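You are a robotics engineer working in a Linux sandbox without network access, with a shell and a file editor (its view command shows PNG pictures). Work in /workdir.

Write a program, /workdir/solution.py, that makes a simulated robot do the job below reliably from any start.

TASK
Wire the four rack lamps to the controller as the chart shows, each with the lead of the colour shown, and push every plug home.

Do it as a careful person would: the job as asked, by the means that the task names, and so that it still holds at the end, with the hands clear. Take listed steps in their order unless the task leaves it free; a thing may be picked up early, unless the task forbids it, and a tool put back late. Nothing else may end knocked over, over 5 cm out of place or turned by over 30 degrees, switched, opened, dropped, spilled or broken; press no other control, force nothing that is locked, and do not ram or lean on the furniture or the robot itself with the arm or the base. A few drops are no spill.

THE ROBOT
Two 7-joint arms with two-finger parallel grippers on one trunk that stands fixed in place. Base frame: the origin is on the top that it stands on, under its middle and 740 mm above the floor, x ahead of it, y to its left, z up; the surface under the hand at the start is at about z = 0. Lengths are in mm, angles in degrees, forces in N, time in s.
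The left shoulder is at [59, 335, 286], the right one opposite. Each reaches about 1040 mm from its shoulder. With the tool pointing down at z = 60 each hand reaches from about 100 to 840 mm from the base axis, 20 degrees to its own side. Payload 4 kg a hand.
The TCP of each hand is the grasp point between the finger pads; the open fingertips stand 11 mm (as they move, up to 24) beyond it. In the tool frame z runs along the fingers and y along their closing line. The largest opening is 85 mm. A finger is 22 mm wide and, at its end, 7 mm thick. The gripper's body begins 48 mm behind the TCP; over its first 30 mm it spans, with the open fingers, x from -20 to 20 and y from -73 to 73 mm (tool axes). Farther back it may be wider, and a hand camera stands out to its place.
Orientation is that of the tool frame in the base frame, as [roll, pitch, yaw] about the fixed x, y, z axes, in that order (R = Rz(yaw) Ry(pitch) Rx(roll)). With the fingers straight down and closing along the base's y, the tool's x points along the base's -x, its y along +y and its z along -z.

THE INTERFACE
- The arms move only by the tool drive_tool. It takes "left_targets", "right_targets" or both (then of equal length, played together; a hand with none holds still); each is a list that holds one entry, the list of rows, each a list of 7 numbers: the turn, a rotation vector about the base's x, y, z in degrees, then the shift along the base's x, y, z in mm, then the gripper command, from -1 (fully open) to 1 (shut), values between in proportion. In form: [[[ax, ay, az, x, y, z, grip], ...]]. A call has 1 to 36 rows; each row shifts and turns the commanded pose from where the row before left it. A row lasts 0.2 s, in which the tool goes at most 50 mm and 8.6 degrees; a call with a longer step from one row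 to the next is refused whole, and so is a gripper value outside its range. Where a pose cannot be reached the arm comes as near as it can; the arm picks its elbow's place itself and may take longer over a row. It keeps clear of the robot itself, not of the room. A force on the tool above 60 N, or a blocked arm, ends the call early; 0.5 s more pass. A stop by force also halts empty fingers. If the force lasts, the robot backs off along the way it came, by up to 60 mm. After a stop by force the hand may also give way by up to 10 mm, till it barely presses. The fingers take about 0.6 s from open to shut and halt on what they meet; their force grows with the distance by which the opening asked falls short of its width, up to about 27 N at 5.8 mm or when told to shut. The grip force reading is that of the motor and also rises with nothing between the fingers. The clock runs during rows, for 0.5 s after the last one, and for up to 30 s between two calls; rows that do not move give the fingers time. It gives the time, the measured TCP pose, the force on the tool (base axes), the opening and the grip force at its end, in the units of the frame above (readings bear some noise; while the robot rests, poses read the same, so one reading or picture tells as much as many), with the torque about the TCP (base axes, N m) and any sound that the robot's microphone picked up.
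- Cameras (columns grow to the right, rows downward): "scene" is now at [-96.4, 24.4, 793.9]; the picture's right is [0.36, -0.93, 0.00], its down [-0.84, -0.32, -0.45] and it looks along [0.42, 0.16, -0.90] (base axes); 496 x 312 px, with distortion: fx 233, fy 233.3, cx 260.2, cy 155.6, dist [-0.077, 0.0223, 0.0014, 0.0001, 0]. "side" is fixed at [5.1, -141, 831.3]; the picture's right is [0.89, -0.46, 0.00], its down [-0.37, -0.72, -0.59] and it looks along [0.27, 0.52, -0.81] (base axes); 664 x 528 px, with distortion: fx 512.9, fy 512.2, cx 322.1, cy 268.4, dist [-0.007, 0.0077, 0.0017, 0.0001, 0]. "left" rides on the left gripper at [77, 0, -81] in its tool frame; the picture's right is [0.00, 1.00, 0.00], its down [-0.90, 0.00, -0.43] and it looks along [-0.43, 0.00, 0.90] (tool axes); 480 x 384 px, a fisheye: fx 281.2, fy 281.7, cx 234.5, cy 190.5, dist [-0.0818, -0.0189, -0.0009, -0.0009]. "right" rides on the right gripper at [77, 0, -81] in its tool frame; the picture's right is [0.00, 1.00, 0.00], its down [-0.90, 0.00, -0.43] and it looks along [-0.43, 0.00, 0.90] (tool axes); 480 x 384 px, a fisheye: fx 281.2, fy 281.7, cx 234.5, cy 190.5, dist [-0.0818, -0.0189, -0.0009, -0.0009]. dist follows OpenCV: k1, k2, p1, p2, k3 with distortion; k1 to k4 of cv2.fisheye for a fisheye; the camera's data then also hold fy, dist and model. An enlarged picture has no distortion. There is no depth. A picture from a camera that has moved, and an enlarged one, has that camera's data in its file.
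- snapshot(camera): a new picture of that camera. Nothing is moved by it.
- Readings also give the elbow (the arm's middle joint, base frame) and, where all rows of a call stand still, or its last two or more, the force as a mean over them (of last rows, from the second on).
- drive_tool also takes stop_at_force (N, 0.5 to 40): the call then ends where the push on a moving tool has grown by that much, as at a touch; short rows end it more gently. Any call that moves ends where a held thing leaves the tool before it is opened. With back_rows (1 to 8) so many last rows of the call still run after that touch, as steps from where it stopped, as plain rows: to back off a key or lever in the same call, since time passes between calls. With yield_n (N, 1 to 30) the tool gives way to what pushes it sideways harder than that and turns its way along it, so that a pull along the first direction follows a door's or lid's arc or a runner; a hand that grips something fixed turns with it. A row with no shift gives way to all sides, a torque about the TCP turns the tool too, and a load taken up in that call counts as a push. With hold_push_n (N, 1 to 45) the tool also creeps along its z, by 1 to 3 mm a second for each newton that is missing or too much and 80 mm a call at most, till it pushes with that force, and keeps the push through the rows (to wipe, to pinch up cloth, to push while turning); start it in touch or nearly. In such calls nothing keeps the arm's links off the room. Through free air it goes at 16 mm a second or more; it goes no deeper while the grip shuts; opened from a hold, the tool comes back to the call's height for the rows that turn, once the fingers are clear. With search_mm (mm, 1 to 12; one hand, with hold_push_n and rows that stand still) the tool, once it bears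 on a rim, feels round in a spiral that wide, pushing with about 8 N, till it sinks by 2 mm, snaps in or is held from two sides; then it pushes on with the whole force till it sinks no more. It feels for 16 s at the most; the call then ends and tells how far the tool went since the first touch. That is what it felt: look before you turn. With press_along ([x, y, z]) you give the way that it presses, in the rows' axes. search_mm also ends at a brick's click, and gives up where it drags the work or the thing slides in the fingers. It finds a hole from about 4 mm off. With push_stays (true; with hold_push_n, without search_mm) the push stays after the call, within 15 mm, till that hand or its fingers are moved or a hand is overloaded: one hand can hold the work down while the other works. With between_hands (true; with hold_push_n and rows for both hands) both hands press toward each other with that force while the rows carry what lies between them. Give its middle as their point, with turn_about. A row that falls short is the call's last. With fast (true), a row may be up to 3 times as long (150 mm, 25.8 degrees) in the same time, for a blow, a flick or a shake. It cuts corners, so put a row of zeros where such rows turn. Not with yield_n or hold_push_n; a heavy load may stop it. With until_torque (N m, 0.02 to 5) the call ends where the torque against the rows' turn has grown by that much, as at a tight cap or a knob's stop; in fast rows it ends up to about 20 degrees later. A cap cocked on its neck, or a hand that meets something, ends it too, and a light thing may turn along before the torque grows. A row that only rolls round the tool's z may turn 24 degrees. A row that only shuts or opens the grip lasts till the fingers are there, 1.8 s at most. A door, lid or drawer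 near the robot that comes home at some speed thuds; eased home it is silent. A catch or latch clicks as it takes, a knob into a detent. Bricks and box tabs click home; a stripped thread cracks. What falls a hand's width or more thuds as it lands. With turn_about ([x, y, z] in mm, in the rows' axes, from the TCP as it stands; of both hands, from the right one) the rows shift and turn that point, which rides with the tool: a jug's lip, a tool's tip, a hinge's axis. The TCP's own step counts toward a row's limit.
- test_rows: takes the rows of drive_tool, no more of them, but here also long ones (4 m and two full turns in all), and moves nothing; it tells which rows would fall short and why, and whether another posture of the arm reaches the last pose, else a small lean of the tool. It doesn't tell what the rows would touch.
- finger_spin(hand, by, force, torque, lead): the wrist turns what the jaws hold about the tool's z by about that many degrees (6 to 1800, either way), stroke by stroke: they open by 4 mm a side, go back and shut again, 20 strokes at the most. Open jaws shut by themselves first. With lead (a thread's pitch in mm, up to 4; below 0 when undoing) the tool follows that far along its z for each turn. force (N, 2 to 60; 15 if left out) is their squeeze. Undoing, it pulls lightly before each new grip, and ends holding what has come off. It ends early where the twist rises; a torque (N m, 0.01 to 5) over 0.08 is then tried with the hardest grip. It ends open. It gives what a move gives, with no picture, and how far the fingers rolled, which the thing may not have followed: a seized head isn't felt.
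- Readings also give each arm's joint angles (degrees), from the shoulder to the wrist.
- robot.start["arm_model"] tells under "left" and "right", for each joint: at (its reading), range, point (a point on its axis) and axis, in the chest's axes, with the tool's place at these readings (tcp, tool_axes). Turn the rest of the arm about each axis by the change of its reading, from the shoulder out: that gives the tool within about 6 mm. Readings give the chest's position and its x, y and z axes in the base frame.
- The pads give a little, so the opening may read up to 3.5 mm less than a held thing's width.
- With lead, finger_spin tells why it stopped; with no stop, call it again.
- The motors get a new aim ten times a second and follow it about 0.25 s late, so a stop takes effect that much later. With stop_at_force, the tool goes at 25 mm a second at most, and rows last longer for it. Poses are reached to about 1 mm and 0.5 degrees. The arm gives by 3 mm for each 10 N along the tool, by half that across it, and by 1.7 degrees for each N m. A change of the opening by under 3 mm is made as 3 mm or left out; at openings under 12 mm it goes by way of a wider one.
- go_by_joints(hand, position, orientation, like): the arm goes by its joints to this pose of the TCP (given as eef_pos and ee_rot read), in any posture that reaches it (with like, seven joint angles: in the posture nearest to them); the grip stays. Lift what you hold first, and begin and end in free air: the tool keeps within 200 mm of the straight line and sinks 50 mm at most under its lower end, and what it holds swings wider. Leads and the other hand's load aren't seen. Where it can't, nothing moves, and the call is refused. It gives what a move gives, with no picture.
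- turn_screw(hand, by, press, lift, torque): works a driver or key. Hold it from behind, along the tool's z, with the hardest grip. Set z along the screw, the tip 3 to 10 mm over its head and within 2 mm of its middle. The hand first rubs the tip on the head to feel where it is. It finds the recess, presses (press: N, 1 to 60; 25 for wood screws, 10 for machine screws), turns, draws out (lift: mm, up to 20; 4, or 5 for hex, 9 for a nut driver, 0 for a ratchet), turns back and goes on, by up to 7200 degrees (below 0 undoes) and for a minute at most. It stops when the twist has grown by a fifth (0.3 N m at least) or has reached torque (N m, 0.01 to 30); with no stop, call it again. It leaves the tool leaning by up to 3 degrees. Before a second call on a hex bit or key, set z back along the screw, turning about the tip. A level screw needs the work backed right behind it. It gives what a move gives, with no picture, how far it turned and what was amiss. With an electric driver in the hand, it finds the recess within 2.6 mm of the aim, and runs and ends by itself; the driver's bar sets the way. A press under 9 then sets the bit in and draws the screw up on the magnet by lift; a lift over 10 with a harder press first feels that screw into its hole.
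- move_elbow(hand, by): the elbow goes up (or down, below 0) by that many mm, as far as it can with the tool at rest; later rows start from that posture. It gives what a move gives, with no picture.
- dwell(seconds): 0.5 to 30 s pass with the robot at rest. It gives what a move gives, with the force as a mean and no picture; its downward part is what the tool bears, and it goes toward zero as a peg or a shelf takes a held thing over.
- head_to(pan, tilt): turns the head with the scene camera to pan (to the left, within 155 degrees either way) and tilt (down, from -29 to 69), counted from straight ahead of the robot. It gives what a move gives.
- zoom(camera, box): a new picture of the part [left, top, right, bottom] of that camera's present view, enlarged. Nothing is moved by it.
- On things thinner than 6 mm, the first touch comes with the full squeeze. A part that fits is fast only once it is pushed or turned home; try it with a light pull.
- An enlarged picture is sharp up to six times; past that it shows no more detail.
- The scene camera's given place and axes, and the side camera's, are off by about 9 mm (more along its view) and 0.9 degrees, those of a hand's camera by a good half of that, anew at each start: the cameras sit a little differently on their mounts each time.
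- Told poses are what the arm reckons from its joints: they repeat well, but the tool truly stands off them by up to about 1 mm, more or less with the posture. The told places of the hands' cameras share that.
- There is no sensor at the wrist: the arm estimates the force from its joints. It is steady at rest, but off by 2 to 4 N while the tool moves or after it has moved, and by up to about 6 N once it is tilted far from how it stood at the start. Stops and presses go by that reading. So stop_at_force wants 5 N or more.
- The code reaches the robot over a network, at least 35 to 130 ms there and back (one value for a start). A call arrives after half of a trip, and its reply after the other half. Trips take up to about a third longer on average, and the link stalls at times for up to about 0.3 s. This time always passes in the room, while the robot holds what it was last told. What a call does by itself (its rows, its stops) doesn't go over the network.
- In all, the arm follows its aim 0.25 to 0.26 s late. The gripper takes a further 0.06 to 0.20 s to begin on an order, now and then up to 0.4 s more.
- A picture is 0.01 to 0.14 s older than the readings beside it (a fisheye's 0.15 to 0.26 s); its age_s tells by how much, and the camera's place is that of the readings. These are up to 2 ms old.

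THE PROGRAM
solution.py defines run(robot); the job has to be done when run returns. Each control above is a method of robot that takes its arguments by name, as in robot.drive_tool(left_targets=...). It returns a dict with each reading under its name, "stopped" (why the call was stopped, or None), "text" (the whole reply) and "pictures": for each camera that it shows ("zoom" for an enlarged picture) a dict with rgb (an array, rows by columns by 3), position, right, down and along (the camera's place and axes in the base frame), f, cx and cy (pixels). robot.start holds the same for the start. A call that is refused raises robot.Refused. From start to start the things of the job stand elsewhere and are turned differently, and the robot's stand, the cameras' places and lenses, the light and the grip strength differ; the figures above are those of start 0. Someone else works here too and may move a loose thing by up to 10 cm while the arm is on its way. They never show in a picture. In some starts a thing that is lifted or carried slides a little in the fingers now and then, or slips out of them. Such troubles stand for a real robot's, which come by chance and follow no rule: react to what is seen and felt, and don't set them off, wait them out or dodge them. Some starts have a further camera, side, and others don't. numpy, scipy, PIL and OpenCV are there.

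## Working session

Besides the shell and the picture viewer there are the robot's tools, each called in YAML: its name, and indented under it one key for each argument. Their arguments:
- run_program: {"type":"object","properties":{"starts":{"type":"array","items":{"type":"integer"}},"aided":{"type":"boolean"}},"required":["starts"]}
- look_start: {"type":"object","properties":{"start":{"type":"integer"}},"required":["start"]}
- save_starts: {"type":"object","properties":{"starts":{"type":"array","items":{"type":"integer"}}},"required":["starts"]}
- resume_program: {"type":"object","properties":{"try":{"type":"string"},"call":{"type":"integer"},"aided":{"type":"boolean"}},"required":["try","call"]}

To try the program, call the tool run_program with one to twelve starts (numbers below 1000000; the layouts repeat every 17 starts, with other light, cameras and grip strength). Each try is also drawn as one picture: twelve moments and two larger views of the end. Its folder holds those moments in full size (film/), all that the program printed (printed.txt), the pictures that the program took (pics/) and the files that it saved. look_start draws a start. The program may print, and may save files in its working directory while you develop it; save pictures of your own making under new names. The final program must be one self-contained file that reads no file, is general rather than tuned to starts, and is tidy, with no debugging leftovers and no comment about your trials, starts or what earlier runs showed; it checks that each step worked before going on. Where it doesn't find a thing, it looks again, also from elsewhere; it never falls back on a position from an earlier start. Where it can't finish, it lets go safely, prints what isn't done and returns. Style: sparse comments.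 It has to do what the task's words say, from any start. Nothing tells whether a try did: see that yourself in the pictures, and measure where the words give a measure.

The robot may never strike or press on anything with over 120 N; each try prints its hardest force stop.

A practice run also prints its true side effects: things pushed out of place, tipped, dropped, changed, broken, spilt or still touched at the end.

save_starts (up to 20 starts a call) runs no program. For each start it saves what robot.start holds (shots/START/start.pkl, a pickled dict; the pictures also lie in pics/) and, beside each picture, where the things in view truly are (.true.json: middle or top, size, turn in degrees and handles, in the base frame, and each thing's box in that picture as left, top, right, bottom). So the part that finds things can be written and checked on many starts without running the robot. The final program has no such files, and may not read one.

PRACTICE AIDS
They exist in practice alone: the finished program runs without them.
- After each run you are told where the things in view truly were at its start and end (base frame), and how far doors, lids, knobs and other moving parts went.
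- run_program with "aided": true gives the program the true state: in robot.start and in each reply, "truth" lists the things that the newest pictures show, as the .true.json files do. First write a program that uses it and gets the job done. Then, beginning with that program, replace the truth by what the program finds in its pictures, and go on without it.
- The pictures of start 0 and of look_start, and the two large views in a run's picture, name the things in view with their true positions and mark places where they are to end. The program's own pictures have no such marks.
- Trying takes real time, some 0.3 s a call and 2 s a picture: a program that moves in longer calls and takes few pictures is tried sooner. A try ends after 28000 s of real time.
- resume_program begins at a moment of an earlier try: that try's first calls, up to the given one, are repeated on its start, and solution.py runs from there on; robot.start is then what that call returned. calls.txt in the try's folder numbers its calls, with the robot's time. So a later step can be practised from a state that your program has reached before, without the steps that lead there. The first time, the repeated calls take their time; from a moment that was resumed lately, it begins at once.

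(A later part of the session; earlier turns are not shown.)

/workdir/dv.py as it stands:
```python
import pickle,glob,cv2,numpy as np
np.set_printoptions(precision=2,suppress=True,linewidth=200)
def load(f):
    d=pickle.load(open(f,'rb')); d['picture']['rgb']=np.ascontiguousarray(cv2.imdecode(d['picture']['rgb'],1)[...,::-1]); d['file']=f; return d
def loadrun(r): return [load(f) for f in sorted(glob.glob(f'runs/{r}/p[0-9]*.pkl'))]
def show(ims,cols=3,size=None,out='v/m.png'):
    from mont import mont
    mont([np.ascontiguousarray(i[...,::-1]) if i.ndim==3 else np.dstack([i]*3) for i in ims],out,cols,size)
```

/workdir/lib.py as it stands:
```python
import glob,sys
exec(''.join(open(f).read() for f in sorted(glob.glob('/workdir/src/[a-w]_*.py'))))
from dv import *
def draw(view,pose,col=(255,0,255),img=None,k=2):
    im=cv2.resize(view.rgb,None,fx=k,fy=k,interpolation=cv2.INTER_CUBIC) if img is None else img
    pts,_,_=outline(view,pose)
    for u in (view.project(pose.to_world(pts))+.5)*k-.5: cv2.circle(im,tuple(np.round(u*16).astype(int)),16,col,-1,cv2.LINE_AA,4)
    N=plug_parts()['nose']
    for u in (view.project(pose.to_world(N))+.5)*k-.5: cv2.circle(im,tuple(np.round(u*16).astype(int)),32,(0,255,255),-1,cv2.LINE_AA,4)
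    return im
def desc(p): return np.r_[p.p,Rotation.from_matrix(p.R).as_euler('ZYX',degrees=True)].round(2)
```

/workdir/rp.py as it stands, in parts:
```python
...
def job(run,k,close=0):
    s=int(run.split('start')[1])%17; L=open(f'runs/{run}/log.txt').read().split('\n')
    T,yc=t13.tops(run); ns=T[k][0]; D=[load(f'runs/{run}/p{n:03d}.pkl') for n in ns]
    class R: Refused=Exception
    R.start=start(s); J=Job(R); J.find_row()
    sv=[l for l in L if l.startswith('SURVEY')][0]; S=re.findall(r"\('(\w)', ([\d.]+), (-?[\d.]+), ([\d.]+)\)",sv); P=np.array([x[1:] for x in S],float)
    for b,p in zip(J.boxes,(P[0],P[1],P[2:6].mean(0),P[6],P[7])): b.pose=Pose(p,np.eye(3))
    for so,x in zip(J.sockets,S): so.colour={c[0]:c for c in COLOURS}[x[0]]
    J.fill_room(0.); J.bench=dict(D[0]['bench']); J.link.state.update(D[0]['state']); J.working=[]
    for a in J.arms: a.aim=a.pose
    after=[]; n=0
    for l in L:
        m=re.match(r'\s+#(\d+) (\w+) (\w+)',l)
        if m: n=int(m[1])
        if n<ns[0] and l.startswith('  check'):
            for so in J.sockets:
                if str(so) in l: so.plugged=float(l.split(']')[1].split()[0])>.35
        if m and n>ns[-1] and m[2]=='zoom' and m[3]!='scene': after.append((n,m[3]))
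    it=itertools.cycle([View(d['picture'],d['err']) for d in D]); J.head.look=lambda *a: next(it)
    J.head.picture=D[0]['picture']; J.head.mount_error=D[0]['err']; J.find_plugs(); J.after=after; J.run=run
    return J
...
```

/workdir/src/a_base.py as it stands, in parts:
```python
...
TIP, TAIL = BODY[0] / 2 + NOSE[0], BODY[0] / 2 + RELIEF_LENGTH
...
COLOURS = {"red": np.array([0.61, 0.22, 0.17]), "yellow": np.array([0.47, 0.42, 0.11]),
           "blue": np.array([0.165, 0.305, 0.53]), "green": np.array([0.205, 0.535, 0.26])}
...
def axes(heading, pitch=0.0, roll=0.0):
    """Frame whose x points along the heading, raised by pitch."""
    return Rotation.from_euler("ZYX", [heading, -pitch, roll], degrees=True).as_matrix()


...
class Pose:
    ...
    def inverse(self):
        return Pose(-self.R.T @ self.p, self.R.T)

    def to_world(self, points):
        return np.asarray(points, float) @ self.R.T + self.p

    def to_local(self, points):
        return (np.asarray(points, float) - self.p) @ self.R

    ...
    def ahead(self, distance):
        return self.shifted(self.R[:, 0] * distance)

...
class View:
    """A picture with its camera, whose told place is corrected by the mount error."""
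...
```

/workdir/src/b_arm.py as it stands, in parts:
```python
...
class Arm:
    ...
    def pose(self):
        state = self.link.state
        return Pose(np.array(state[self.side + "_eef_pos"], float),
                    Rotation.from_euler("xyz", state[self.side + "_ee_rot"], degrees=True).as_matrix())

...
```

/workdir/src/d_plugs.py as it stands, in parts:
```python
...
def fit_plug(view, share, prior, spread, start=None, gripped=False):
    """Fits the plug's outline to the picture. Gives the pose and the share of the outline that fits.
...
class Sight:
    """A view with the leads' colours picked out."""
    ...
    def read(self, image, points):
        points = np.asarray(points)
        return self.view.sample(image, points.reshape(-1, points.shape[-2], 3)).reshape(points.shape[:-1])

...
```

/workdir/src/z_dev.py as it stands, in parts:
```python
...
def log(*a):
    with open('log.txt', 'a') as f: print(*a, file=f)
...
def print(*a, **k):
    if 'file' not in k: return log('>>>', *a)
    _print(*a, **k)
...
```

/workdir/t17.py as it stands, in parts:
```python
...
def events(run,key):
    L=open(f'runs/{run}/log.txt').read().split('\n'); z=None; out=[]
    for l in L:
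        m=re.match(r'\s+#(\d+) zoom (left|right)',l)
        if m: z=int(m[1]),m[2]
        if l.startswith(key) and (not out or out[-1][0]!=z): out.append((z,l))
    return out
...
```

View /workdir/runs/014_start12/film.png

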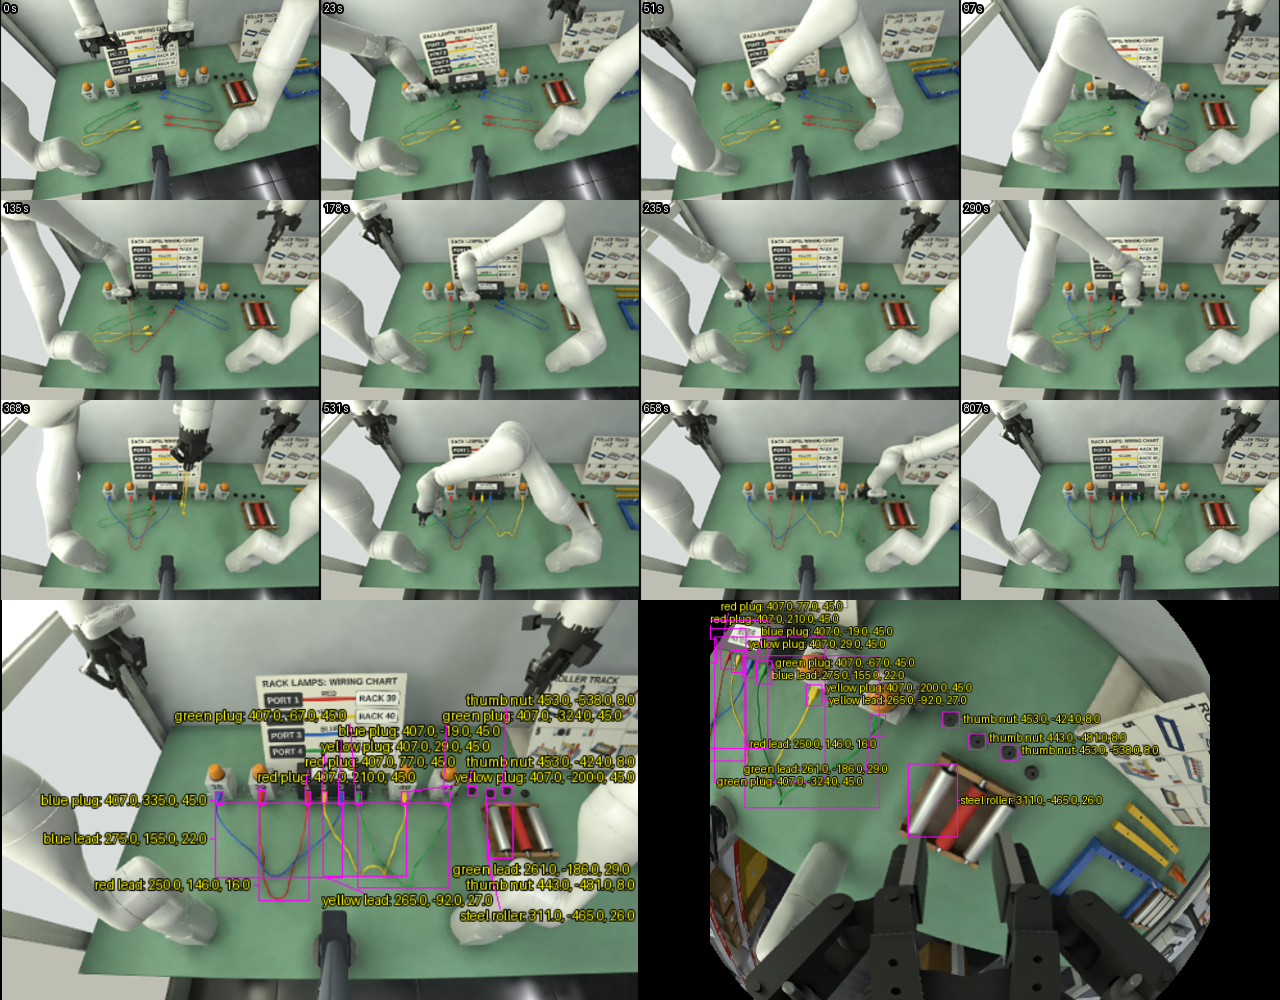

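```bash
cd /workdir && grep -E "held|grip gap|Trying|check|mouth" runs/014_start8/log.txt | grep -v PLAN | cut -c1-150; echo; awk '/LEAD green 2/{c++} c==2' runs/014_start4/log.txt | head -40 | cut -c1-200; python3 t13.py 014_start4 '[9,10,11,12,13,14]'
```

```text
  grip gap 14.8 30.0 [-0.6  0.3 -1. ]
  held [-0.3  0.2  0.   0.1 -2.5 -0. ] 0.93 gap 14.8
  mouth True [-0.08  0.41 -0.16]
  check lamp 1 from the left [-0.5  0.2 -0.   0.3 -0.6 -0.1] 1.0 1.0
  grip gap 15.2 30.7 [ 0.   0.4 -0.7]
  held [ 0.1  0.2 -0.2  0.1 -2.2 -0. ] 0.9 gap 14.8
  mouth True [-0.06  0.18 -0.11]
  check port 3 from the left [0.8 0.4 0.1 0.1 0.1 0.2] 0.9 1.0
  grip gap 3.0 30.3 [ 0.7  0.1 -0. ]
  grip gap 16.0 30.9 [-0.8  2.   2.9]
  held [ 0.6  0.5  0.1 -0.   0.   0. ] 0.38 gap 15.6
  mouth True [ 0.06 -0.05  0.1 ]
>>> Trying again: the red plug has slid in the fingers.
  grip gap 14.8 30.2 [0.6 0.5 0.3]
  held [-0.2  0.1 -0.3 -0.  -2.6  0. ] 0.96 gap 14.8
  mouth True [ 0.56 -0.01  0.77]
  check lamp 2 from the left [ 1.   0.3 -0.   0.  -0.   0. ] 1.0 1.0
  grip gap 15.2 31.5 [-0.1 -0.1  0.2]
  held [ 2.3  0.   0.3 -0.2  0.   0. ] 0.97 gap 15.2
  mouth True [0.42 0.2  0.64]
  check port 1 from the left [ 1.5  0.2  0.1  0.2  0.  -0.1] 0.96 1.0
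  grip gap 3.4 31.2 [ 0.1 -0.2  0.1]
  grip gap 15.2 31.2 [-0.  -0.4 -0.9]
  held [ 0.4  0.1 -0.2 -0.1 -0.6 -0. ] 0.77 gap 15.2
  mouth True [0.07 0.13 0.12]
  check lamp 3 from the left [ 0.6  0.1  0.  -0.1 -1.   0.1] 1.0 1.0
  grip gap 14.8 30.6 [-0.1  0.3 -0.1]
  held [-2.4 -0.2 -0.4  0.1 -2.4 -0. ] 0.74 gap 15.2
  mouth False [0. 0. 0.]
  held [-3.   0.2 -1.5 -0.  -1.   0. ] 0.75 gap 15.2
  mouth False [0. 0. 0.]
  held [-2.7 -0.1 -0.9  0.2 -1.  -0. ] 0.45 gap 14.8
  mouth False [0. 0. 0.]
>>> Trying again: the yellow plug has slid in the fingers.
  grip gap 15.2 31.3 [ 0.1 -0.3 -0.3]
  held [ 0.3 -0.  -0.3 -0.1 -1.4 -0. ] 0.79 gap 15.2
  mouth False [0. 0. 0.]
  check port 2 from the left [ 0.6  0.1  0.1  0.1 -0.2 -0. ] 0.89 1.0
  grip gap 3.0 30.9 [-0.4  0.6  0.3]
  grip gap 15.2 30.7 [ 0.  -0.8  0.2]
  held [-0.4 -0.1 -0.6 -0.1  0.3  0. ] 0.98 gap 14.8
  mouth True [ 0.    0.11 -0.  ]
  check lamp 4 from the left [ 0.6  0.2 -0.1  0.1  0.2 -0.2] 1.0 1.0
  grip gap 14.8 30.5 [-0.1 -0.8  0.2]
  held [ 0.   0.2 -0.2  0.1  0.1 -0. ] 0.97 gap 14.8
  mouth True [ 0.24 -0.18  0.46]
  check port 4 from the left [ 0.3  0.   0.   0.1 -0.1 -0. ] 0.85 1.0
  check lamp 4 from the left [ 1.  -0.  -0.1 -0.1 -0.2 -0.2] 1.0 1.0
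  check lamp 3 from the left [ 0.4 -0.2  0.  -0.2 -0.6  0.2] 1.0 1.0
  check port 4 from the left [ 1.5  0.1  0.1  0.1 -0.5 -0.2] 0.95 1.0
  check port 3 from the left [-0.   1.   0.  -1.9  0.6  0.2] 0.98 1.0
  check port 2 from the left [ 0.7  0.1  0.1  0.1 -0.1  0.2] 0.91 1.0
  check port 1 from the left [ 1.5  0.4  0.1 -0.2 -0.2 -0.2] 0.96 1.0
  check lamp 2 from the left [ 1.   0.2 -0.   0.  -0.3  0. ] 1.0 1.0
  check lamp 1 from the left [-0.1 -0.  -0.   1.1 -0.8 -0. ] 1.0 1.0

LEAD green 2
PLAN green port 4 from the left right cost 17.5 9.0 behind 0 held [-12.   0.  31.] open 24 [ 305. -280.   31.  138.   21. -165.] 
      #340 dr r t=730 [302.0, -265.6, 92.9] [-165, 21, 138] F [-1.3, 1.2, -0.8] g 23.7 q [2, 40, -56, 132, 57, 65, 33] 
      #341 zoom right (480, 480) 673
  locate green [ 313.7 -299.2    5.9  -49.4   -0.4    1.3] 0.94 1.0
PLAN green port 4 from the left right cost 11.5 7.8 behind 0 held [-8.  0. 30.] open 24 [ 305. -280.   31.  136.   21. -165.] 
      #342 dr r t=732 [302.7, -266.2, 60.0] [-165, 21, 136] F [-1.6, 1.2, 0.0] g 23.7 q [5, 45, -52, 134, 63, 62, 26] 
      #343 dr r t=733 [303.6, -266.1, 59.0] [-165, 21, 136] F [-2.2, 1.6, 0.4] g 23.7 q [5, 45, -52, 133, 63, 62, 26] 
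      #344 dr r t=735 [306.2, -279.7, 30.6] [-165, 21, 136] F [-0.5, 2.3, 0.6] g 23.7 q [5, 49, -48, 135, 70, 60, 21] 
>>> Trying again: the fingers met something on their way down.
      #345 dr r t=737 [301.8, -257.9, 189.9] [-165, 22, 136] F [0.1, 1.0, -1.7] g 23.7 q [-8, 26, -68, 124, 42, 75, 50] 
      #346 dr r t=742 [460.7, -429.5, 390.2] [-180, 0, 30] F [-0.6, 3.0, -1.0] g 23.7 q [-47, 20, -50, 74, 15, 93, 30] 
      #347 zoom scene (312, 496) 842
      #348 zoom scene (312, 496) 826
      #349 zoom scene (312, 496) 725
      #350 zoom scene (312, 496) 710
PLUGS [('g', 316, -301, -48, 0.95)]
LEAD green 3
PLAN green port 4 from the left right cost 23.3 9.0 behind 0 held [-12.   0.  31.] open 24 [ 305. -280.   31.  138.   21. -165.] 
      #351 dr r t=748 [301.8, -266.3, 92.5] [-165, 22, 137] F [-0.1, 1.2, 1.0] g 23.7 q [3, 39, -56, 133, 57, 64, 32] 
      #352 zoom right (480, 480) 670
  locate green [ 313.9 -299.4    5.7  -49.4   -0.6    1.2] 0.95 1.0
PLAN green port 4 from the left right cost 17.5 7.8 behind 0 held [-8.  0. 30.] open 24 [ 305. -280.   31.  136.   21. -165.] 
      #353 dr r t=750 [302.8, -266.5, 59.6] [-165, 22, 136] F [-0.8, 2.3, -0.8] g 23.7 q [6, 45, -51, 134, 63, 62, 26] 
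      #354 dr r t=752 [306.1, -279.6, 30.6] [-165, 22, 136] F [-0.7, 3.0, 1.0] g 23.7 q [6, 49, -47, 135, 70, 60, 21] 
>>> Trying again: the fingers met something on their way down.
      #355 dr r t=754 [301.2, -258.3, 190.6] [-165, 22, 136] F [0.6, 1.4, -0.7] g 23.7 q [-9, 26, -68, 124, 41, 75, 50] 
      #356 dr r t=759 [460.4, -429.2, 390.4] [-180, 0, 30] F [-1.2, 1.3, -0.4] g 23.7 q [-47, 19, -50, 74, 15, 92, 30] 
      #357 zoom scene (312, 496) 842
      #358 zoom scene (312, 496) 826
      #359 zoom scene (312, 496) 725
      #360 zoom scene (312, 496) 710
PLUGS [('g', 316, -301, -48, 0.95)]
LEAD green 4
PLAN green move left cost 15.1 4.2 behind 50 held [ 0. -0. 21.] open 20 [ 287. -260.   26.  -52.    0.  171.] [ 326. -145.    7.  -52.    0.    0.]
      #361 dr l t=769 [291.7, -258.2, 89.2] [171, 0, -52] F [1.1, 0.5, 1.2] g 19.6 q [59, 54, -11, 62, 0, 62, -14] 
      #362 zoom left (480, 480) 650
PLAN green move left cost 10.3 4.2 behind 50 held [ 0. -0. 21.] open 20 [ 286. -261.   26.  -52.    0.  171.] [ 294. -225.    7.  -52.    0.    0.]
      #363 dr l t=772 [291.1, -258.5, 56.7] [171, 0, -52] F [3.8, 0.0, 2.3] g 19.6 q [59, 57, -11, 64, 0, 58, -13] 
      #364 dr l t=773 [291.2, -258.6, 57.0] [171, 0, -52] F [3.8, 0.2, 2.3] g 19.6 q [59, 57, -11, 64, 0, 58, -13] 
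16
```

View /workdir/v/m.png

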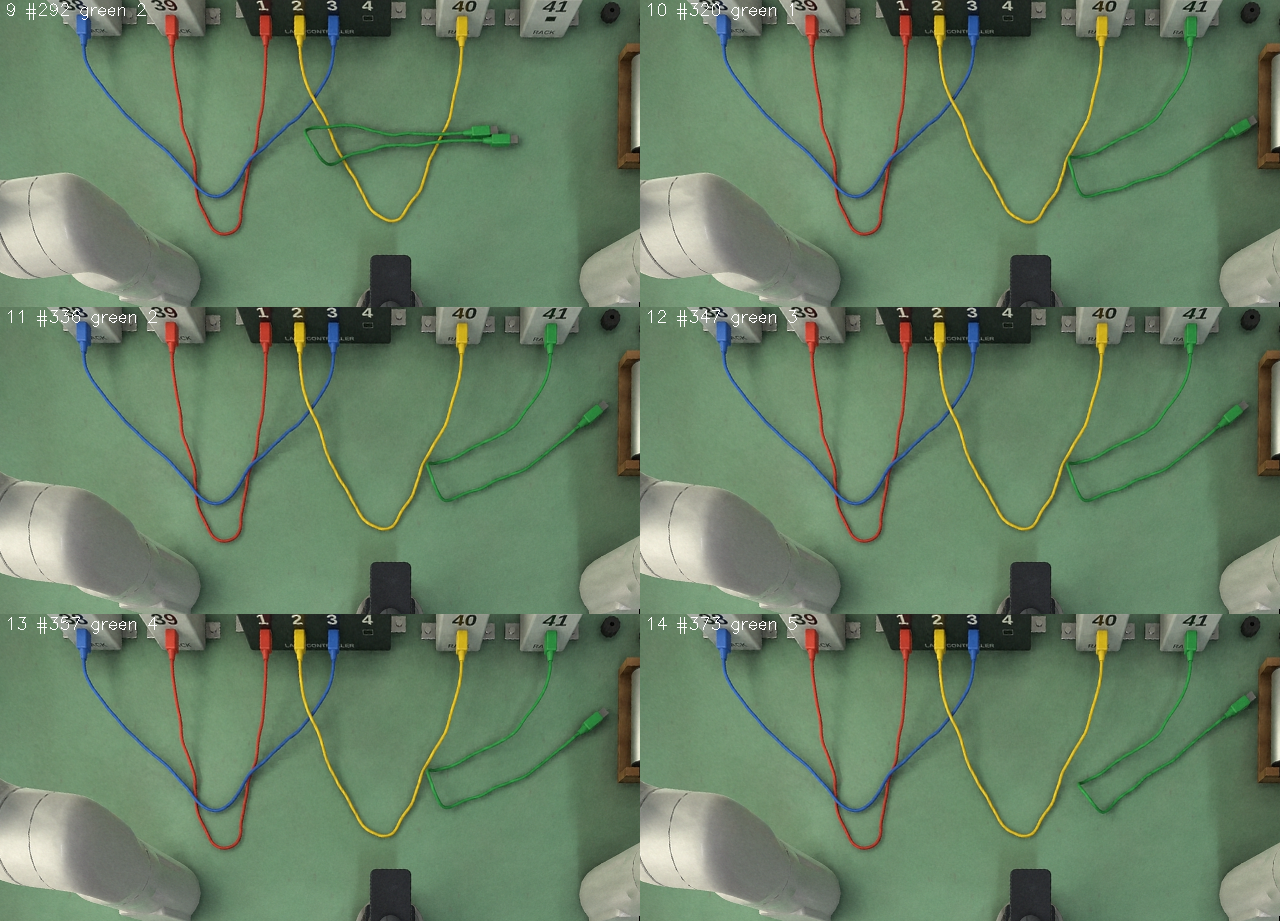

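```bash
cd /workdir && grep -n -E "LEAD yellow" runs/014_start8/log.txt; awk '/LEAD yellow 1/{c++} c==2' runs/014_start8/log.txt | head -120 | cut -c1-130 | grep -v "zoom scene"; cat t17.py
```

```text
298:LEAD yellow 1
323:LEAD yellow 2
369:LEAD yellow 1
447:LEAD yellow 2
LEAD yellow 1
PLAN yellow port 2 from the left left cost 5.4 0.0 behind 0 held [-5.  0. 22.] open 31 [ 378. -112.   28.  164.   12.  180.] 
      #267 dr l t=576 [370.0, -114.8, 92.8] [180, 12, 164] F [-0.6, -0.2, -0.8] g 30.8 q [45, 42, -24, 94, 36, 44, 108] 
      #268 zoom left (480, 480) 596
  locate yellow [ 380.8 -111.5    8.5  -16.5    1.9    0.2] 0.97 1.0
PLAN yellow port 2 from the left left cost 0.7 0.0 behind 0 held [-5.  0. 20.] open 31 [ 373. -109.   27.  164.   10.  180.] 
      #269 dr l t=577 [366.0, -112.2, 60.2] [-180, 10, 164] F [1.6, -1.1, 2.0] g 30.8 q [44, 45, -24, 94, 37, 41, 108] 
      #270 dr l t=578 [366.8, -108.2, 58.7] [180, 10, 163] F [0.9, -2.5, 0.5] g 30.8 q [45, 45, -23, 95, 38, 41, 107] 
      #271 dr l t=580 [372.7, -109.6, 26.7] [180, 10, 163] F [-0.1, 0.1, 1.4] g 30.8 q [45, 49, -21, 95, 40, 38, 106] 
      #272 dr l t=582 [372.6, -109.5, 27.1] [180, 10, 163] F [-0.1, 0.0, 1.7] g 14.8 q [45, 48, -22, 95, 40, 38, 106] 
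  grip gap 14.8 30.6 [-0.1  0.3 -0.1]
      #273 dr l t=582 [369.0, -108.7, 45.0] [180, 10, 163] F [2.2, -1.1, -0.8] g 14.8 q [45, 47, -23, 95, 39, 40, 106] 
      #274 dr l t=592 [370.8, 28.6, 62.6] [180, 12, 180] F [1.3, -0.8, -0.2] g 15.2 q [40, 35, -15, 116, 40, 29, 93] 
      #275 dr l t=593 [373.5, 28.5, 62.8] [180, 12, 180] F [0.9, -0.6, -0.8] g 15.2 q [40, 35, -15, 116, 40, 29, 94] 
      #276 zoom left (480, 480) 731
  held [-2.4 -0.2 -0.4  0.1 -2.4 -0. ] 0.74 gap 15.2
  mouth False [0. 0. 0.]
      #277 dr l t=595 [385.4, 29.0, 63.4] [180, 10, 180] F [-0.3, 1.3, -1.8] g 15.2 q [34, 36, -19, 112, 36, 32, 100] 
      #278 dr l t=596 [385.0, 28.5, 64.4] [-180, 10, 180] F [0.0, 1.6, -0.7] g 15.2 q [34, 36, -19, 112, 36, 32, 100] 
      #279 dr l t=598 [388.2, 29.1, 61.6] [180, 9, 180] F [-4.0, -0.8, -2.2] g 15.2 q [34, 37, -19, 112, 36, 32, 101] 
    push -0.3 [-4. -2. -2.] 0 False
      #280 dr l t=599 [388.2, 29.0, 61.6] [180, 9, 180] F [-8.3, 0.2, -0.8] g 14.8 q [33, 37, -20, 112, 36, 32, 101] 
    push -0.3 [-8. -1. -0.] 1 False
      #281 dr l t=602 [388.1, 28.9, 61.6] [180, 9, 180] F [-9.1, 1.1, -0.3] g 14.8 q [33, 37, -20, 112, 36, 32, 101] 
    push -0.4 [-9. -1.  0.] 2 False
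      #282 dr l t=604 [388.1, 28.8, 61.5] [180, 9, 180] F [-9.8, 0.2, 0.0] g 15.2 q [33, 37, -20, 112, 36, 33, 101] 
    push -0.4 [-10.  -1.   1.] 3 False
      #283 dr l t=607 [388.0, 28.4, 61.5] [180, 9, 180] F [-9.0, 2.6, -2.2] g 14.8 q [32, 37, -21, 111, 38, 34, 100] 
    push -0.6 [-9.  1. -2.] 3 False
      #284 dr l t=609 [388.8, 28.8, 61.1] [180, 9, 180] F [-13.4, 3.2, 1.6] g 14.8 q [31, 38, -23, 111, 39, 34, 99] 
    push 0.2 [-13.   2.   2.] 4 False
      #285 dr l t=612 [389.0, 28.9, 61.0] [180, 8, 180] F [-10.3, 0.8, -2.4] g 14.8 q [29, 38, -25, 111, 40, 35, 98] 
    push 0.3 [-10.  -1.  -2.] 4 False
      #286 dr l t=615 [389.7, 28.8, 60.3] [180, 8, 180] F [-14.9, -0.1, -0.4] g 14.8 q [29, 39, -26, 111, 41, 35, 97] 
    push 1.0 [-15.  -2.   0.] 5 False
      #287 dr l t=618 [389.7, 28.7, 60.2] [180, 8, 180] F [-13.1, 1.2, -1.6] g 15.2 q [29, 39, -26, 111, 41, 36, 97] 
    push 1.0 [-13.  -0.  -1.] 6 False
      #288 dr l t=619 [389.4, 28.8, 60.0] [180, 9, 180] F [0.1, -1.0, -8.9] g 14.8 q [29, 38, -26, 111, 42, 35, 96] 
      #289 dr l t=621 [373.9, 28.5, 62.8] [-180, 12, 180] F [2.9, -0.4, -0.7] g 15.2 q [34, 36, -22, 116, 46, 31, 89] 
      #290 zoom left (480, 480) 729
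  held [-3.   0.2 -1.5 -0.  -1.   0. ] 0.75 gap 15.2
  mouth False [0. 0. 0.]
      #291 dr l t=623 [384.6, 28.6, 67.4] [-180, 11, 180] F [-0.9, -0.8, -2.0] g 15.2 q [31, 36, -24, 114, 44, 33, 92] 
      #292 dr l t=624 [385.3, 28.7, 67.3] [180, 11, -180] F [-0.6, 0.5, -0.2] g 15.2 q [32, 36, -24, 113, 44, 34, 92] 
      #293 dr l t=625 [387.3, 28.2, 64.7] [180, 10, 180] F [-9.6, 0.5, -1.7] g 15.2 q [31, 37, -25, 112, 43, 34, 94] 
    push -1.5 [-9. -0. -2.] 1 False
      #294 dr l t=628 [388.7, 28.6, 63.5] [180, 10, 180] F [-4.3, -0.5, -4.7] g 15.2 q [31, 38, -25, 112, 43, 34, 94] 
    push -0.0 [-4. -1. -4.] 1 False
      #295 dr l t=630 [389.0, 28.8, 63.2] [180, 10, 180] F [-9.7, 1.0, -1.9] g 15.2 q [30, 38, -25, 112, 43, 34, 94] 
    push 0.2 [-9.  0. -2.] 2 False
      #296 dr l t=633 [389.1, 28.8, 63.2] [180, 10, 180] F [-10.6, -1.0, -1.5] g 14.8 q [30, 38, -25, 112, 43, 34, 94] 
    push 0.3 [-10.  -2.  -1.] 3 False
      #297 dr l t=636 [389.3, 28.6, 63.1] [180, 10, 180] F [-10.4, 1.8, 0.9] g 14.8 q [29, 38, -26, 112, 45, 35, 92] 
    push 0.5 [-10.   1.   1.] 4 False
      #298 dr l t=638 [390.2, 28.6, 62.8] [180, 10, 180] F [-11.3, 0.3, -1.0] g 14.8 q [30, 38, -26, 111, 43, 35, 95] 
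    push 1.2 [-11.  -0.  -1.] 4 False
      #299 dr l t=641 [391.1, 28.4, 62.1] [179, 10, 180] F [-14.6, 1.3, -1.7] g 14.8 q [30, 38, -25, 111, 43, 35, 95] 
    push 2.1 [-14.   1.  -2.] 5 False
      #300 dr l t=645 [391.0, 28.6, 61.8] [180, 10, 180] F [-14.7, -0.2, 1.0] g 14.8 q [30, 38, -25, 112, 43, 35, 95] 
    push 2.1 [-14.  -1.   1.] 6 False
      #301 dr l t=646 [390.8, 28.6, 61.6] [180, 10, 180] F [-0.3, -3.0, -6.7] g 14.8 q [30, 38, -25, 112, 43, 34, 94] 
      #302 dr l t=648 [374.8, 28.8, 63.7] [180, 12, 180] F [0.1, 0.0, -1.6] g 14.8 q [34, 36, -22, 115, 46, 32, 88] 
      #303 zoom left (480, 480) 745
  held [-2.7 -0.1 -0.9  0.2 -1.  -0. ] 0.45 gap 14.8
  mouth False [0. 0. 0.]
      #304 dr l t=650 [340.2, 28.6, 63.1] [180, 12, 180] F [2.7, -0.5, -1.3] g 14.8 q [39, 34, -21, 119, 47, 30, 82] 
      #305 dr l t=651 [336.2, 29.1, 80.9] [180, 12, 180] F [0.4, -1.4, -1.9] g 14.8 q [38, 32, -24, 119, 45, 33, 85] 
      #306 dr l t=655 [289.5, -37.0, 94.9] [180, 0, 180] F [0.7, -0.2, -0.1] g 14.8 q [33, 39, -37, 105, 31, 47, 94] 
      #307 dr l t=659 [285.2, -37.4, 35.7] [180, 11, -180] F [1.3, -0.5, 0.8] g 14.8 q [50, 40, -22, 114, 48, 33, 72] !! ["stopped
      #308 dr l t=660 [286.2, -37.5, 36.0] [180, 11, 180] F [0.8, 1.2, 0.1] g 25.8 q [51, 40, -21, 114, 48, 33, 71] 
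      #309 dr l t=662 [276.0, -37.6, 189.7] [180, 11, -180] F [1.8, -1.5, 0.0] g 25.8 q [41, 25, -35, 105, 31, 55, 88] 
>>> Trying again: the yellow plug has slid in the fingers.
      #310 dr l t=668 [461.6, 431.6, 389.9] [-180, 0, -30] F [-0.8, -0.3, 0.9] g 25.8 q [-10, 14, 6, 75, -1, 91, 46] 
PLUGS [('y', 307, -30, 32, 0.95), ('g', 290, 87, -80, 0.94), ('g', 321, 90, -88, 0.75)]
LEAD yellow 2
PLAN yellow port 2 from the left left cost 5.6 0.0 behind 0 held [-5.  0. 22.] open 31 [ 299.  -35.   28. -148.   12. -180.] 
      #315 dr l t=675 [294.7, -38.0, 91.2] [-180, 12, -148] F [0.8, 0.1, 0.6] g 30.8 q [49, 37, -26, 105, 37, 50, 51] 
      #316 zoom left (480, 480) 583
  locate yellow [301.9 -29.6   8.6  32.4   2.3   0.1] 0.98 1.0
PLAN yellow port 2 from the left left cost 1.1 0.0 behind 0 held [-5.  0. 20.] open 31 [ 295.  -34.   27. -148.   10. -180.] 
      #317 dr l t=676 [292.3, -36.1, 58.3] [-180, 10, -148] F [0.6, 0.2, 3.6] g 30.8 q [48, 40, -25, 107, 39, 44, 50] 
      #318 dr l t=677 [290.3, -37.0, 58.8] [180, 10, -147] F [0.2, 1.3, -0.8] g 30.8 q [48, 41, -25, 106, 38, 45, 50] 
      #319 dr l t=680 [295.2, -34.0, 27.2] [180, 10, -147] F [-0.7, -0.5, 0.6] g 30.8 q [48, 44, -23, 107, 41, 40, 48] 
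      #320 dr l t=681 [295.1, -33.6, 27.0] [180, 9, -147] F [1.4, 0.2, 2.7] g 15.2 q [48, 44, -23, 108, 41, 40, 48] 
  grip gap 15.2 31.3 [ 0.1 -0.3 -0.3]
      #321 dr l t=682 [292.9, -35.2, 44.8] [-180, 9, -147] F [0.4, 0.2, 0.1] g 15.2 q [48, 42, -24, 107, 39, 42, 49] 
      #322 dr l t=689 [371.8, 29.1, 63.4] [180, 12, -180] F [-0.3, -0.3, 0.4] g 15.2 q [28, 38, -32, 115, 53, 36, 82] 
      #323 dr l t=690 [374.7, 29.4, 63.1] [180, 12, -180] F [0.1, 0.3, -1.1] g 15.2 q [28, 38, -32, 115, 53, 36, 82] 
      #324 zoom left (480, 480) 733
  held [ 0.3 -0.  -0.3 -0.1 -1.4 -0. ] 0.79 gap 15.2
  mouth False [0. 0. 0.]
      #325 dr l t=692 [383.0, 29.4, 63.7] [180, 10, -180] F [0.6, -0.1, 1.5] g 15.2 q [26, 39, -33, 113, 51, 37, 86] 
      #326 dr l t=693 [382.8, 28.6, 63.6] [180, 10, -180] F [0.2, 0.2, 1.6] g 15.2 q [26, 39, -33, 113, 51, 37, 86] 
      #327 dr l t=694 [388.3, 28.8, 64.1] [180, 10, -180] F [-2.7, 0.0, 0.5] g 14.8 q [25, 40, -33, 112, 51, 38, 87] 
    push 2.7 [-3. -0. -1.] 0 False
      #328 dr l t=696 [391.6, 28.8, 64.2] [180, 10, -180] F [-4.4, -0.1, 3.4] g 14.8 q [25, 40, -33, 112, 51, 38, 87] 
    push 6.0 [-5. -0.  2.] 0 False
      #329 dr l t=698 [393.0, 28.9, 64.2] [180, 10, -180] F [-7.7, 0.4, 3.1] g 14.8 q [24, 40, -33, 111, 50, 38, 88] 
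    push 7.3 [-8.  0.  2.] 0 False
      #330 dr l t=699 [396.9, 28.9, 64.5] [-180, 10, 180] F [-6.5, -0.8, 4.4] g 14.8 q [24, 40, -34, 111, 50, 38, 89] !! ['heard: 
    push 11.2 [-7. -1.  3.] 0 True
      #331 dr l t=700 [398.1, 28.8, 64.7] [180, 10, 180] F [-14.3, 2.7, 3.3] g 14.8 q [23, 40, -34, 110, 50, 39, 90] 
    push 12.2 [-15.   2.   2.] 0 True
      #332 dr l t=701 [398.2, 28.7, 64.8] [180, 9, 180] F [-17.3, 1.9, 2.9] g 14.8 q [23, 40, -34, 110, 49, 39, 90] 
    push 12.2 [-18.   2.   1.] 1 True
      #333 dr l t=702 [397.9, 28.6, 64.3] [180, 10, -180] F [-3.8, -1.0, 0.0] g 14.8 q [24, 40, -33, 111, 50, 38, 89] 
      #334 dr l t=704 [398.7, 28.6, 64.2] [180, 10, -180] F [-0.1, -0.6, -0.2] g 30.8 q [24, 40, -33, 111, 50, 38, 89] 
      #335 dr l t=705 [391.1, 29.0, 104.2] [180, 10, -180] F [1.8, -0.6, -1.2] g 30.8 q [22, 36, -38, 110, 45, 43, 93] 
      #336 zoom left (480, 480) 878
  check port 2 from the left [ 0.6  0.1  0.1  0.1 -0.2 -0. ] 0.89 1.0
      #337 dr l t=707 [390.0, 28.8, 190.4] [-180, 10, -180] F [1.7, -0.4, -2.1] g 30.8 q [16, 28, -45, 103, 35, 55, 103] 
      #338 dr l t=712 [459.9, 430.1, 389.5] [180, 0, -60] F [-0.9, -0.9, 0.0] g 30.8 q [-26, 14, -16, 75, 4, 91, 70] 
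from lib import *
import re
def events(run,key):
    L=open(f'runs/{run}/log.txt').read().split('\n'); z=None; out=[]
    for l in L:
        m=re.match(r'\s+#(\d+) zoom (left|right)',l)
        if m: z=int(m[1]),m[2]
        if l.startswith(key) and (not out or out[-1][0]!=z): out.append((z,l))
    return out
if __name__=='__main__':
    run=sys.argv[1]; lo,hi=int(sys.argv[2]),int(sys.argv[3]); ims=[]
    E=sorted([e for k in sys.argv[4:] for e in events(run,'  '+k) if lo<=e[0][0]<=hi])
    for z,l in E[:20]:
        d=load(f'runs/{run}/p{z[0]:03d}.pkl'); im=cv2.resize(d['picture']['rgb'],(384,307)); 
        cv2.putText(im,f'{z[0]} '+re.sub(' +',' ',l)[:14]+' '+l[-10:],(5,15),0,.5,(255,255,255),1); ims.append(im)
    show(ims,5)
```

```bash
cd /workdir && cat > t25.py <<'E'
from lib import *
run=sys.argv[1]; ims=[]
for n in map(int,sys.argv[2:]):
    d=load(f'runs/{run}/p{n:03d}.pkl'); im=d['picture']['rgb'].copy(); cv2.putText(im,str(n),(5,15),0,.5,(255,255,255),1); ims.append(im)
show(ims,3)
E
python3 t25.py 014_start8 268 276 290 303 324 336
```

```text
(no output)
```

View /workdir/v/m.png

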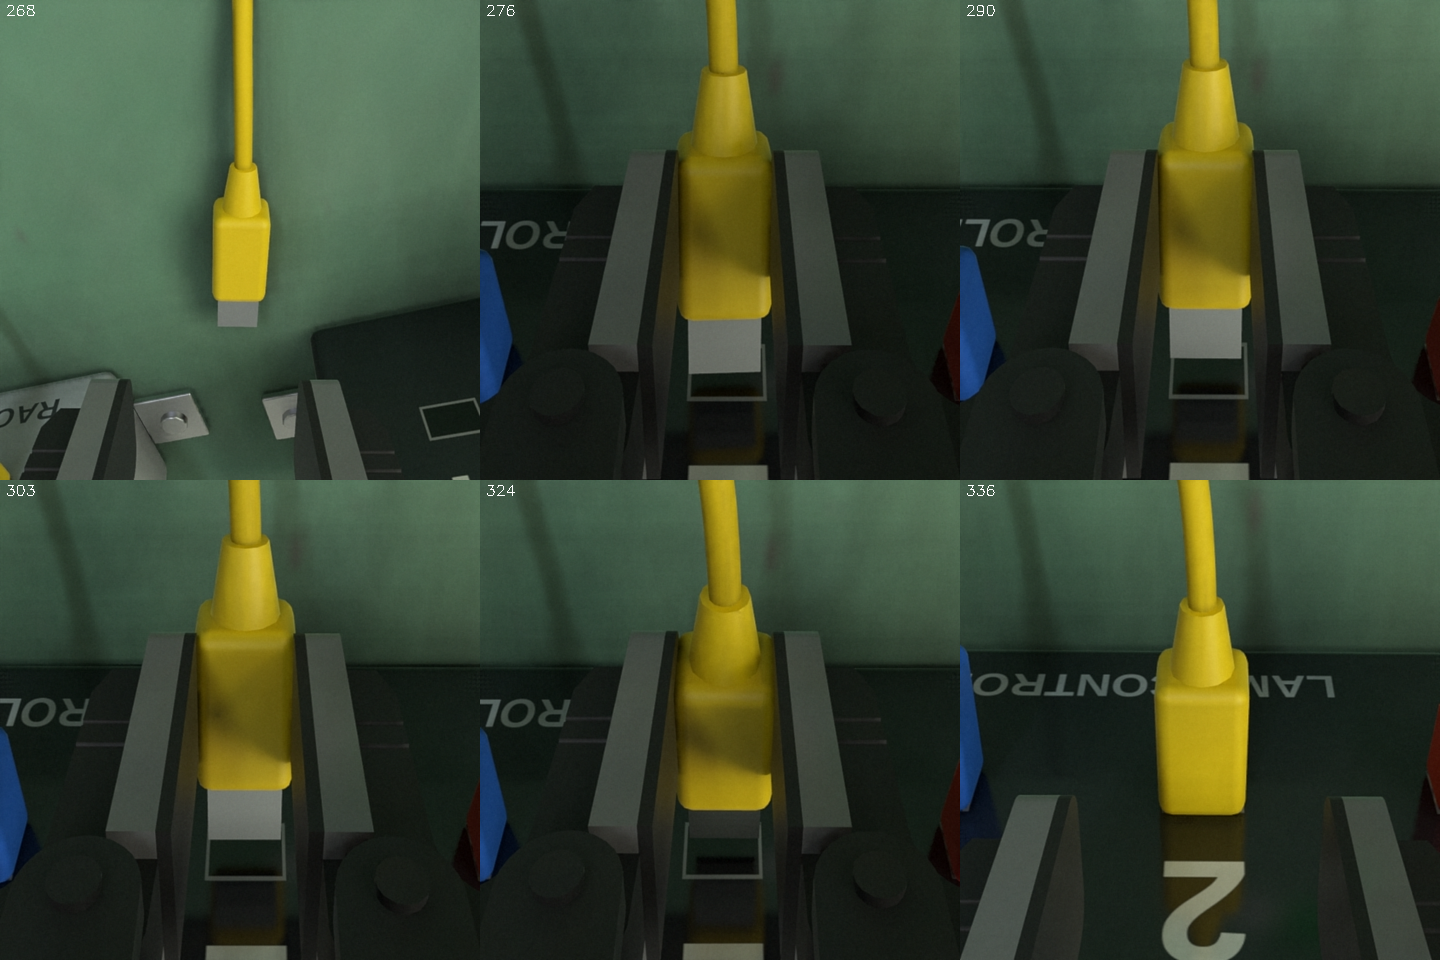

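```bash
cd /workdir && cat > t26.py <<'E'
from lib import *
import re,t17
def cases(run):
    L=open(f'runs/{run}/log.txt').read().split('\n')
    sv=[l for l in L if l.startswith('SURVEY')][0]; S=re.findall(r"\('(\w)', ([\d.]+), (-?[\d.]+), ([\d.]+)\)",sv); P=np.array([x[1:] for x in S],float)
    for z,l in t17.events(run,'  held'):
        d=load(f'runs/{run}/p{z[0]:03d}.pkl'); st=d['state']; side=z[1]
        hand=Pose(np.array(st[side+'_eef_pos']),Rotation.from_euler('xyz',st[side+'_ee_rot'],degrees=True).as_matrix())
        k=np.argmin(np.abs(P[:,1]-hand.p[1])); c={c[0]:c for c in COLOURS}[S[k][0]]
        e=Pose(P[k],np.eye(3)).ahead(-11-TIP); e=Pose(hand.to_world(hand.to_local(e.p)*[1,0,1]),e.R)
        yield z[0],c,Sight(View(d['picture'],d['err']),d['bench'][side]),e,l
if __name__=='__main__':
  for run in sys.argv[1:]:
    for n,c,s,e,l in cases(run):
        r=[fit_plug(s.view,s.shares[c],e,[3,0.8,3,0.05,20,0.3],e@Pose(np.zeros(3),axes(0,p)),gripped=True) for p in (0,-20,20)]
        print(run[-6:],n,c[0],re.sub(' +',' ',l)[5:],'|',' '.join('%s %.2f'%(desc(e.inverse()@p)[[0,2,4]].round(1),u) for p,u in r))
E
python3 t26.py 014_start8 014_start0 014_start4 014_start12
```

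```text
start8 69 b  [-0.3 0.2 0. 0.1 -2.5 -0. ] 0.93 gap 14.8 | [-0.8 -2.3 -6.8] 0.94 [-0.8 -2.3 -6.8] 0.94 [-0.8 -2.3 -6.8] 0.95
start8 97 b  [ 0.1 0.2 -0.2 0.1 -2.2 -0. ] 0.9 gap 14.8 | [ 0.6 -0.8 -3.6] 0.94 [ 0.8 -0.9 -3.9] 0.91 [ 0.7 -0.9 -3.8] 0.94
start8 146 r  [ 0.6 0.5 0.1 -0. 0. 0. ] 0.38 gap 15.6 | [ 1.7  2.6 11.4] 0.60 [ 2.1  0.9 14.5] 0.56 [ 2.2  2.9 13.2] 0.66
start8 168 r  [-0.2 0.1 -0.3 -0. -2.6 0. ] 0.96 gap 14.8 | [ 2.7 -0.5 -5.1] 0.97 [ 2.7 -0.5 -5.1] 0.97 [ 2.7 -0.5 -5.1] 0.97
start8 197 r  [ 2.3 0. 0.3 -0.2 0. 0. ] 0.97 gap 15.2 | [ 3.6 -0.8 -0.6] 0.97 [ 3.7 -0.8 -0.6] 0.97 [ 3.6 -0.8 -0.6] 0.97
start8 247 y  [ 0.4 0.1 -0.2 -0.1 -0.6 -0. ] 0.77 gap 15.2 | [ 0.2 -2.4 -1.4] 0.78 [-0.1 -2.1 -1.1] 0.78 [-0.1 -2.2 -1.2] 0.78
start8 276 y  [-2.4 -0.2 -0.4 0.1 -2.4 -0. ] 0.74 gap 15.2 | [-1.8 -2.  -6.5] 0.75 [-1.3  0.3  9.9] 0.70 [-1.3 -2.6 -9. ] 0.74
start8 290 y  [-3. 0.2 -1.5 -0. -1. 0. ] 0.75 gap 15.2 | [-2.  -2.3  2.4] 0.66 [-0.7  0.2 19.2] 0.73 [ -2.   -1.2 -18. ] 0.41
start8 303 y  [-2.7 -0.1 -0.9 0.2 -1. -0. ] 0.45 gap 14.8 | [-2.2 -2.8 -4.8] 0.78 [-0.2 -0.  17.6] 0.73 [ -0.6  -4.6 -13.1] 0.80
start8 324 y  [ 0.3 -0. -0.3 -0.1 -1.4 -0. ] 0.79 gap 15.2 | [ 1.3 -0.9 -2.2] 0.79 [ 1.4 -1.  -2.3] 0.79 [ 1.3 -0.9 -2.2] 0.79
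start8 372 g  [-0.4 -0.1 -0.6 -0.1 0.3 0. ] 0.98 gap 14.8 | [ 1.9 -0.8  0.5] 0.98 [ 2.  -0.9  0.3] 0.98 [ 2.  -0.9  0.2] 0.98
start8 401 g  [ 0. 0.2 -0.2 0.1 0.1 -0. ] 0.97 gap 14.8 | [ 0.4 -0.1  0. ] 0.97 [ 0.4 -0.1 -0. ] 0.97 [ 0.4 -0.1 -0. ] 0.97
start0 80 r  [ 0.4 -0.2 -0.7 0.1 0.8 -0. ] 0.96 gap 15.2 | [ 1.8 -1.1  0.7] 0.96 [ 1.7 -1.   0.9] 0.96 [ 1.8 -1.1  0.8] 0.96
start0 125 r  [ 1.2 -0.1 -0.4 -0.1 0.5 0. ] 0.96 gap 15.6 | [ 1.1 -1.4 -0.2] 0.96 [ 1.2 -1.5 -0.4] 0.97 [ 1.2 -1.5 -0.4] 0.96
start0 157 b  [ 0.4 0.1 -0.4 0.2 0.3 -0. ] 0.95 gap 15.2 | [ 2.8 -0.5  0. ] 0.93 [ 2.7 -0.4  0.2] 0.93 [ 2.8 -0.5  0. ] 0.93
start0 186 b  [-0.1 -0.4 -0.4 0.2 -0.1 -0. ] 0.96 gap 14.7 | [ 0.6 -0.8 -0.8] 0.98 [ 0.6 -0.8 -0.8] 0.97 [ 0.6 -0.8 -0.8] 0.98
start0 237 y  [-0.2 1.1 0. 0. 0.5 0. ] 0.69 gap 16.1 | [-1.2 -0.   1.2] 0.69 [-1.3  0.   2.1] 0.71 [-1.2 -0.   1.1] 0.72
start0 271 y  [ 1.6 0. -0.1 -0. -0.4 -0. ] 0.81 gap 15.2 | [ 0.9 -0.7 -2.6] 0.83 [ 0.9 -0.7 -2.6] 0.83 [ 0.9 -0.7 -2.6] 0.83
start0 323 g  [ 0.8 0.9 -0.1 -0.1 -0. 0. ] 0.97 gap 15.2 | [ 0.2 -1.3 -0.7] 0.97 [ 0.2 -1.3 -0.7] 0.97 [ 0.2 -1.3 -0.7] 0.97
start0 352 g  [0.7 0.1 0.2 0.4 1.3 0. ] 0.83 gap 16.1 | [0.2 0.3 2.9] 0.83 [0.2 0.5 3.5] 0.84 [0.1 0.5 3.5] 0.82
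start4 68 r  [-0.6 0.7 -0.5 0.2 -0.4 -0. ] 0.93 gap 15.2 | [ 1.8 -0.7 -0.5] 0.95 [ 1.8 -0.7 -0.6] 0.95 [ 1.6 -0.5 -0.4] 0.95
start4 96 r  [ 0.8 0.1 -0. -0.1 -0.9 0. ] 0.96 gap 15.2 | [ 1.9 -0.6 -1.1] 0.93 [ 1.9 -0.6 -1.1] 0.93 [ 1.9 -0.6 -1.1] 0.93
start4 128 b  [-0.9 0.9 -0.5 0. -0.1 0. ] 0.94 gap 15.2 | [-2.3 -1.5 -1.8] 0.94 [-2.5 -1.2 -0.9] 0.93 [-2.3 -1.5 -1.7] 0.94
start4 177 b  [ 0.3 0.2 -0.2 -0.1 -0.4 -0. ] 0.97 gap 14.8 | [ 1.1 -0.6 -1.5] 0.98 [ 1.1 -0.6 -1.5] 0.98 [ 1.1 -0.6 -1.5] 0.99
start4 226 y  [-0.4 0.2 -0.5 0. -0.8 -0. ] 0.83 gap 15.2 | [ 1.2 -1.  -2.2] 0.84 [ 1.2 -1.  -2.1] 0.84 [ 1.2 -1.  -2.2] 0.84
start4 253 y  [-0. -0. -0.4 0. 0.2 -0. ] 0.82 gap 15.2 | [ 0.1 -1.2 -0.7] 0.80 [ 0.1 -1.1 -0.1] 0.82 [ 0.2 -1.2 -0.4] 0.81
start4 305 g  [-0.7 0.3 -0.6 -0.1 -2.8 0. ] 0.95 gap 14.8 | [ 1.2 -2.6 -6.3] 0.98 [ 1.2 -2.6 -6.5] 0.97 [ 1.2 -2.6 -6.4] 0.98
start4 403 g  [ 0.5 0.4 -0.3 0.2 1.8 -0. ] 0.88 gap 15.6 | [ 0.6 -0.7  2. ] 0.89 [ 0.6 -0.6  2.1] 0.89 [ 0.5 -0.6  2.1] 0.89
tart12 66 r  [ 1. -0.3 -0.3 0. 0.1 -0. ] 0.92 gap 14.8 | [ 2.  -0.4  0.8] 0.92 [ 2.  -0.5  0.5] 0.92 [ 2.  -0.4  0.8] 0.92
tart12 95 r  [ 0.8 0.5 -0.1 -0.1 -0.4 0. ] 0.97 gap 15.2 | [ 0.8 -0.2 -1.2] 0.97 [ 0.8 -0.3 -1.2] 0.97 [ 0.8 -0.3 -1.2] 0.97
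tart12 125 b  [ 1.7 -0.3 0.5 0.1 -0.3 0. ] 0.96 gap 15.2 | [ 3.4  0.2 -0.4] 0.97 [3.3 0.4 0.1] 0.93 [ 3.3  0.4 -0.2] 0.93
tart12 157 b  [-0.1 0.2 -0.5 -0. 0.1 -0. ] 0.85 gap 15.2 | [ 0.2 -0.6  1.2] 0.85 [ 0.2 -0.6  1.3] 0.85 [ 0.2 -0.6  1.3] 0.85
tart12 206 y  [ 0.3 0.5 -0.5 0.2 -0.3 -0. ] 0.77 gap 15.2 | [ 2. -0.  2.] 0.68 [-0.2  1.2 -2.3] 0.63 [2.  0.  2.1] 0.68
tart12 238 y  [ 0.2 -0.3 -0.3 0. -0.9 -0. ] 0.85 gap 14.8 | [ 1.  -1.1 -2. ] 0.82 [ 1.1 -1.1 -2. ] 0.82 [ 1.1 -1.1 -2. ] 0.82
tart12 287 g  [ 0.6 0.5 -0.3 -0.3 0.8 0. ] 0.97 gap 15.5 | [2.6 0.9 0.4] 0.97 [2.4 1.2 1. ] 0.97 [2.6 1.  0.6] 0.97
tart12 335 g  [ 2.2 -0.5 1.7 0.3 -0.7 -0. ] 0.97 gap 15.2 | [ 0.9  2.1 -0.3] 0.97 [ 0.9  2.1 -0.2] 0.97 [ 0.8  2.2 -0. ] 0.96
```

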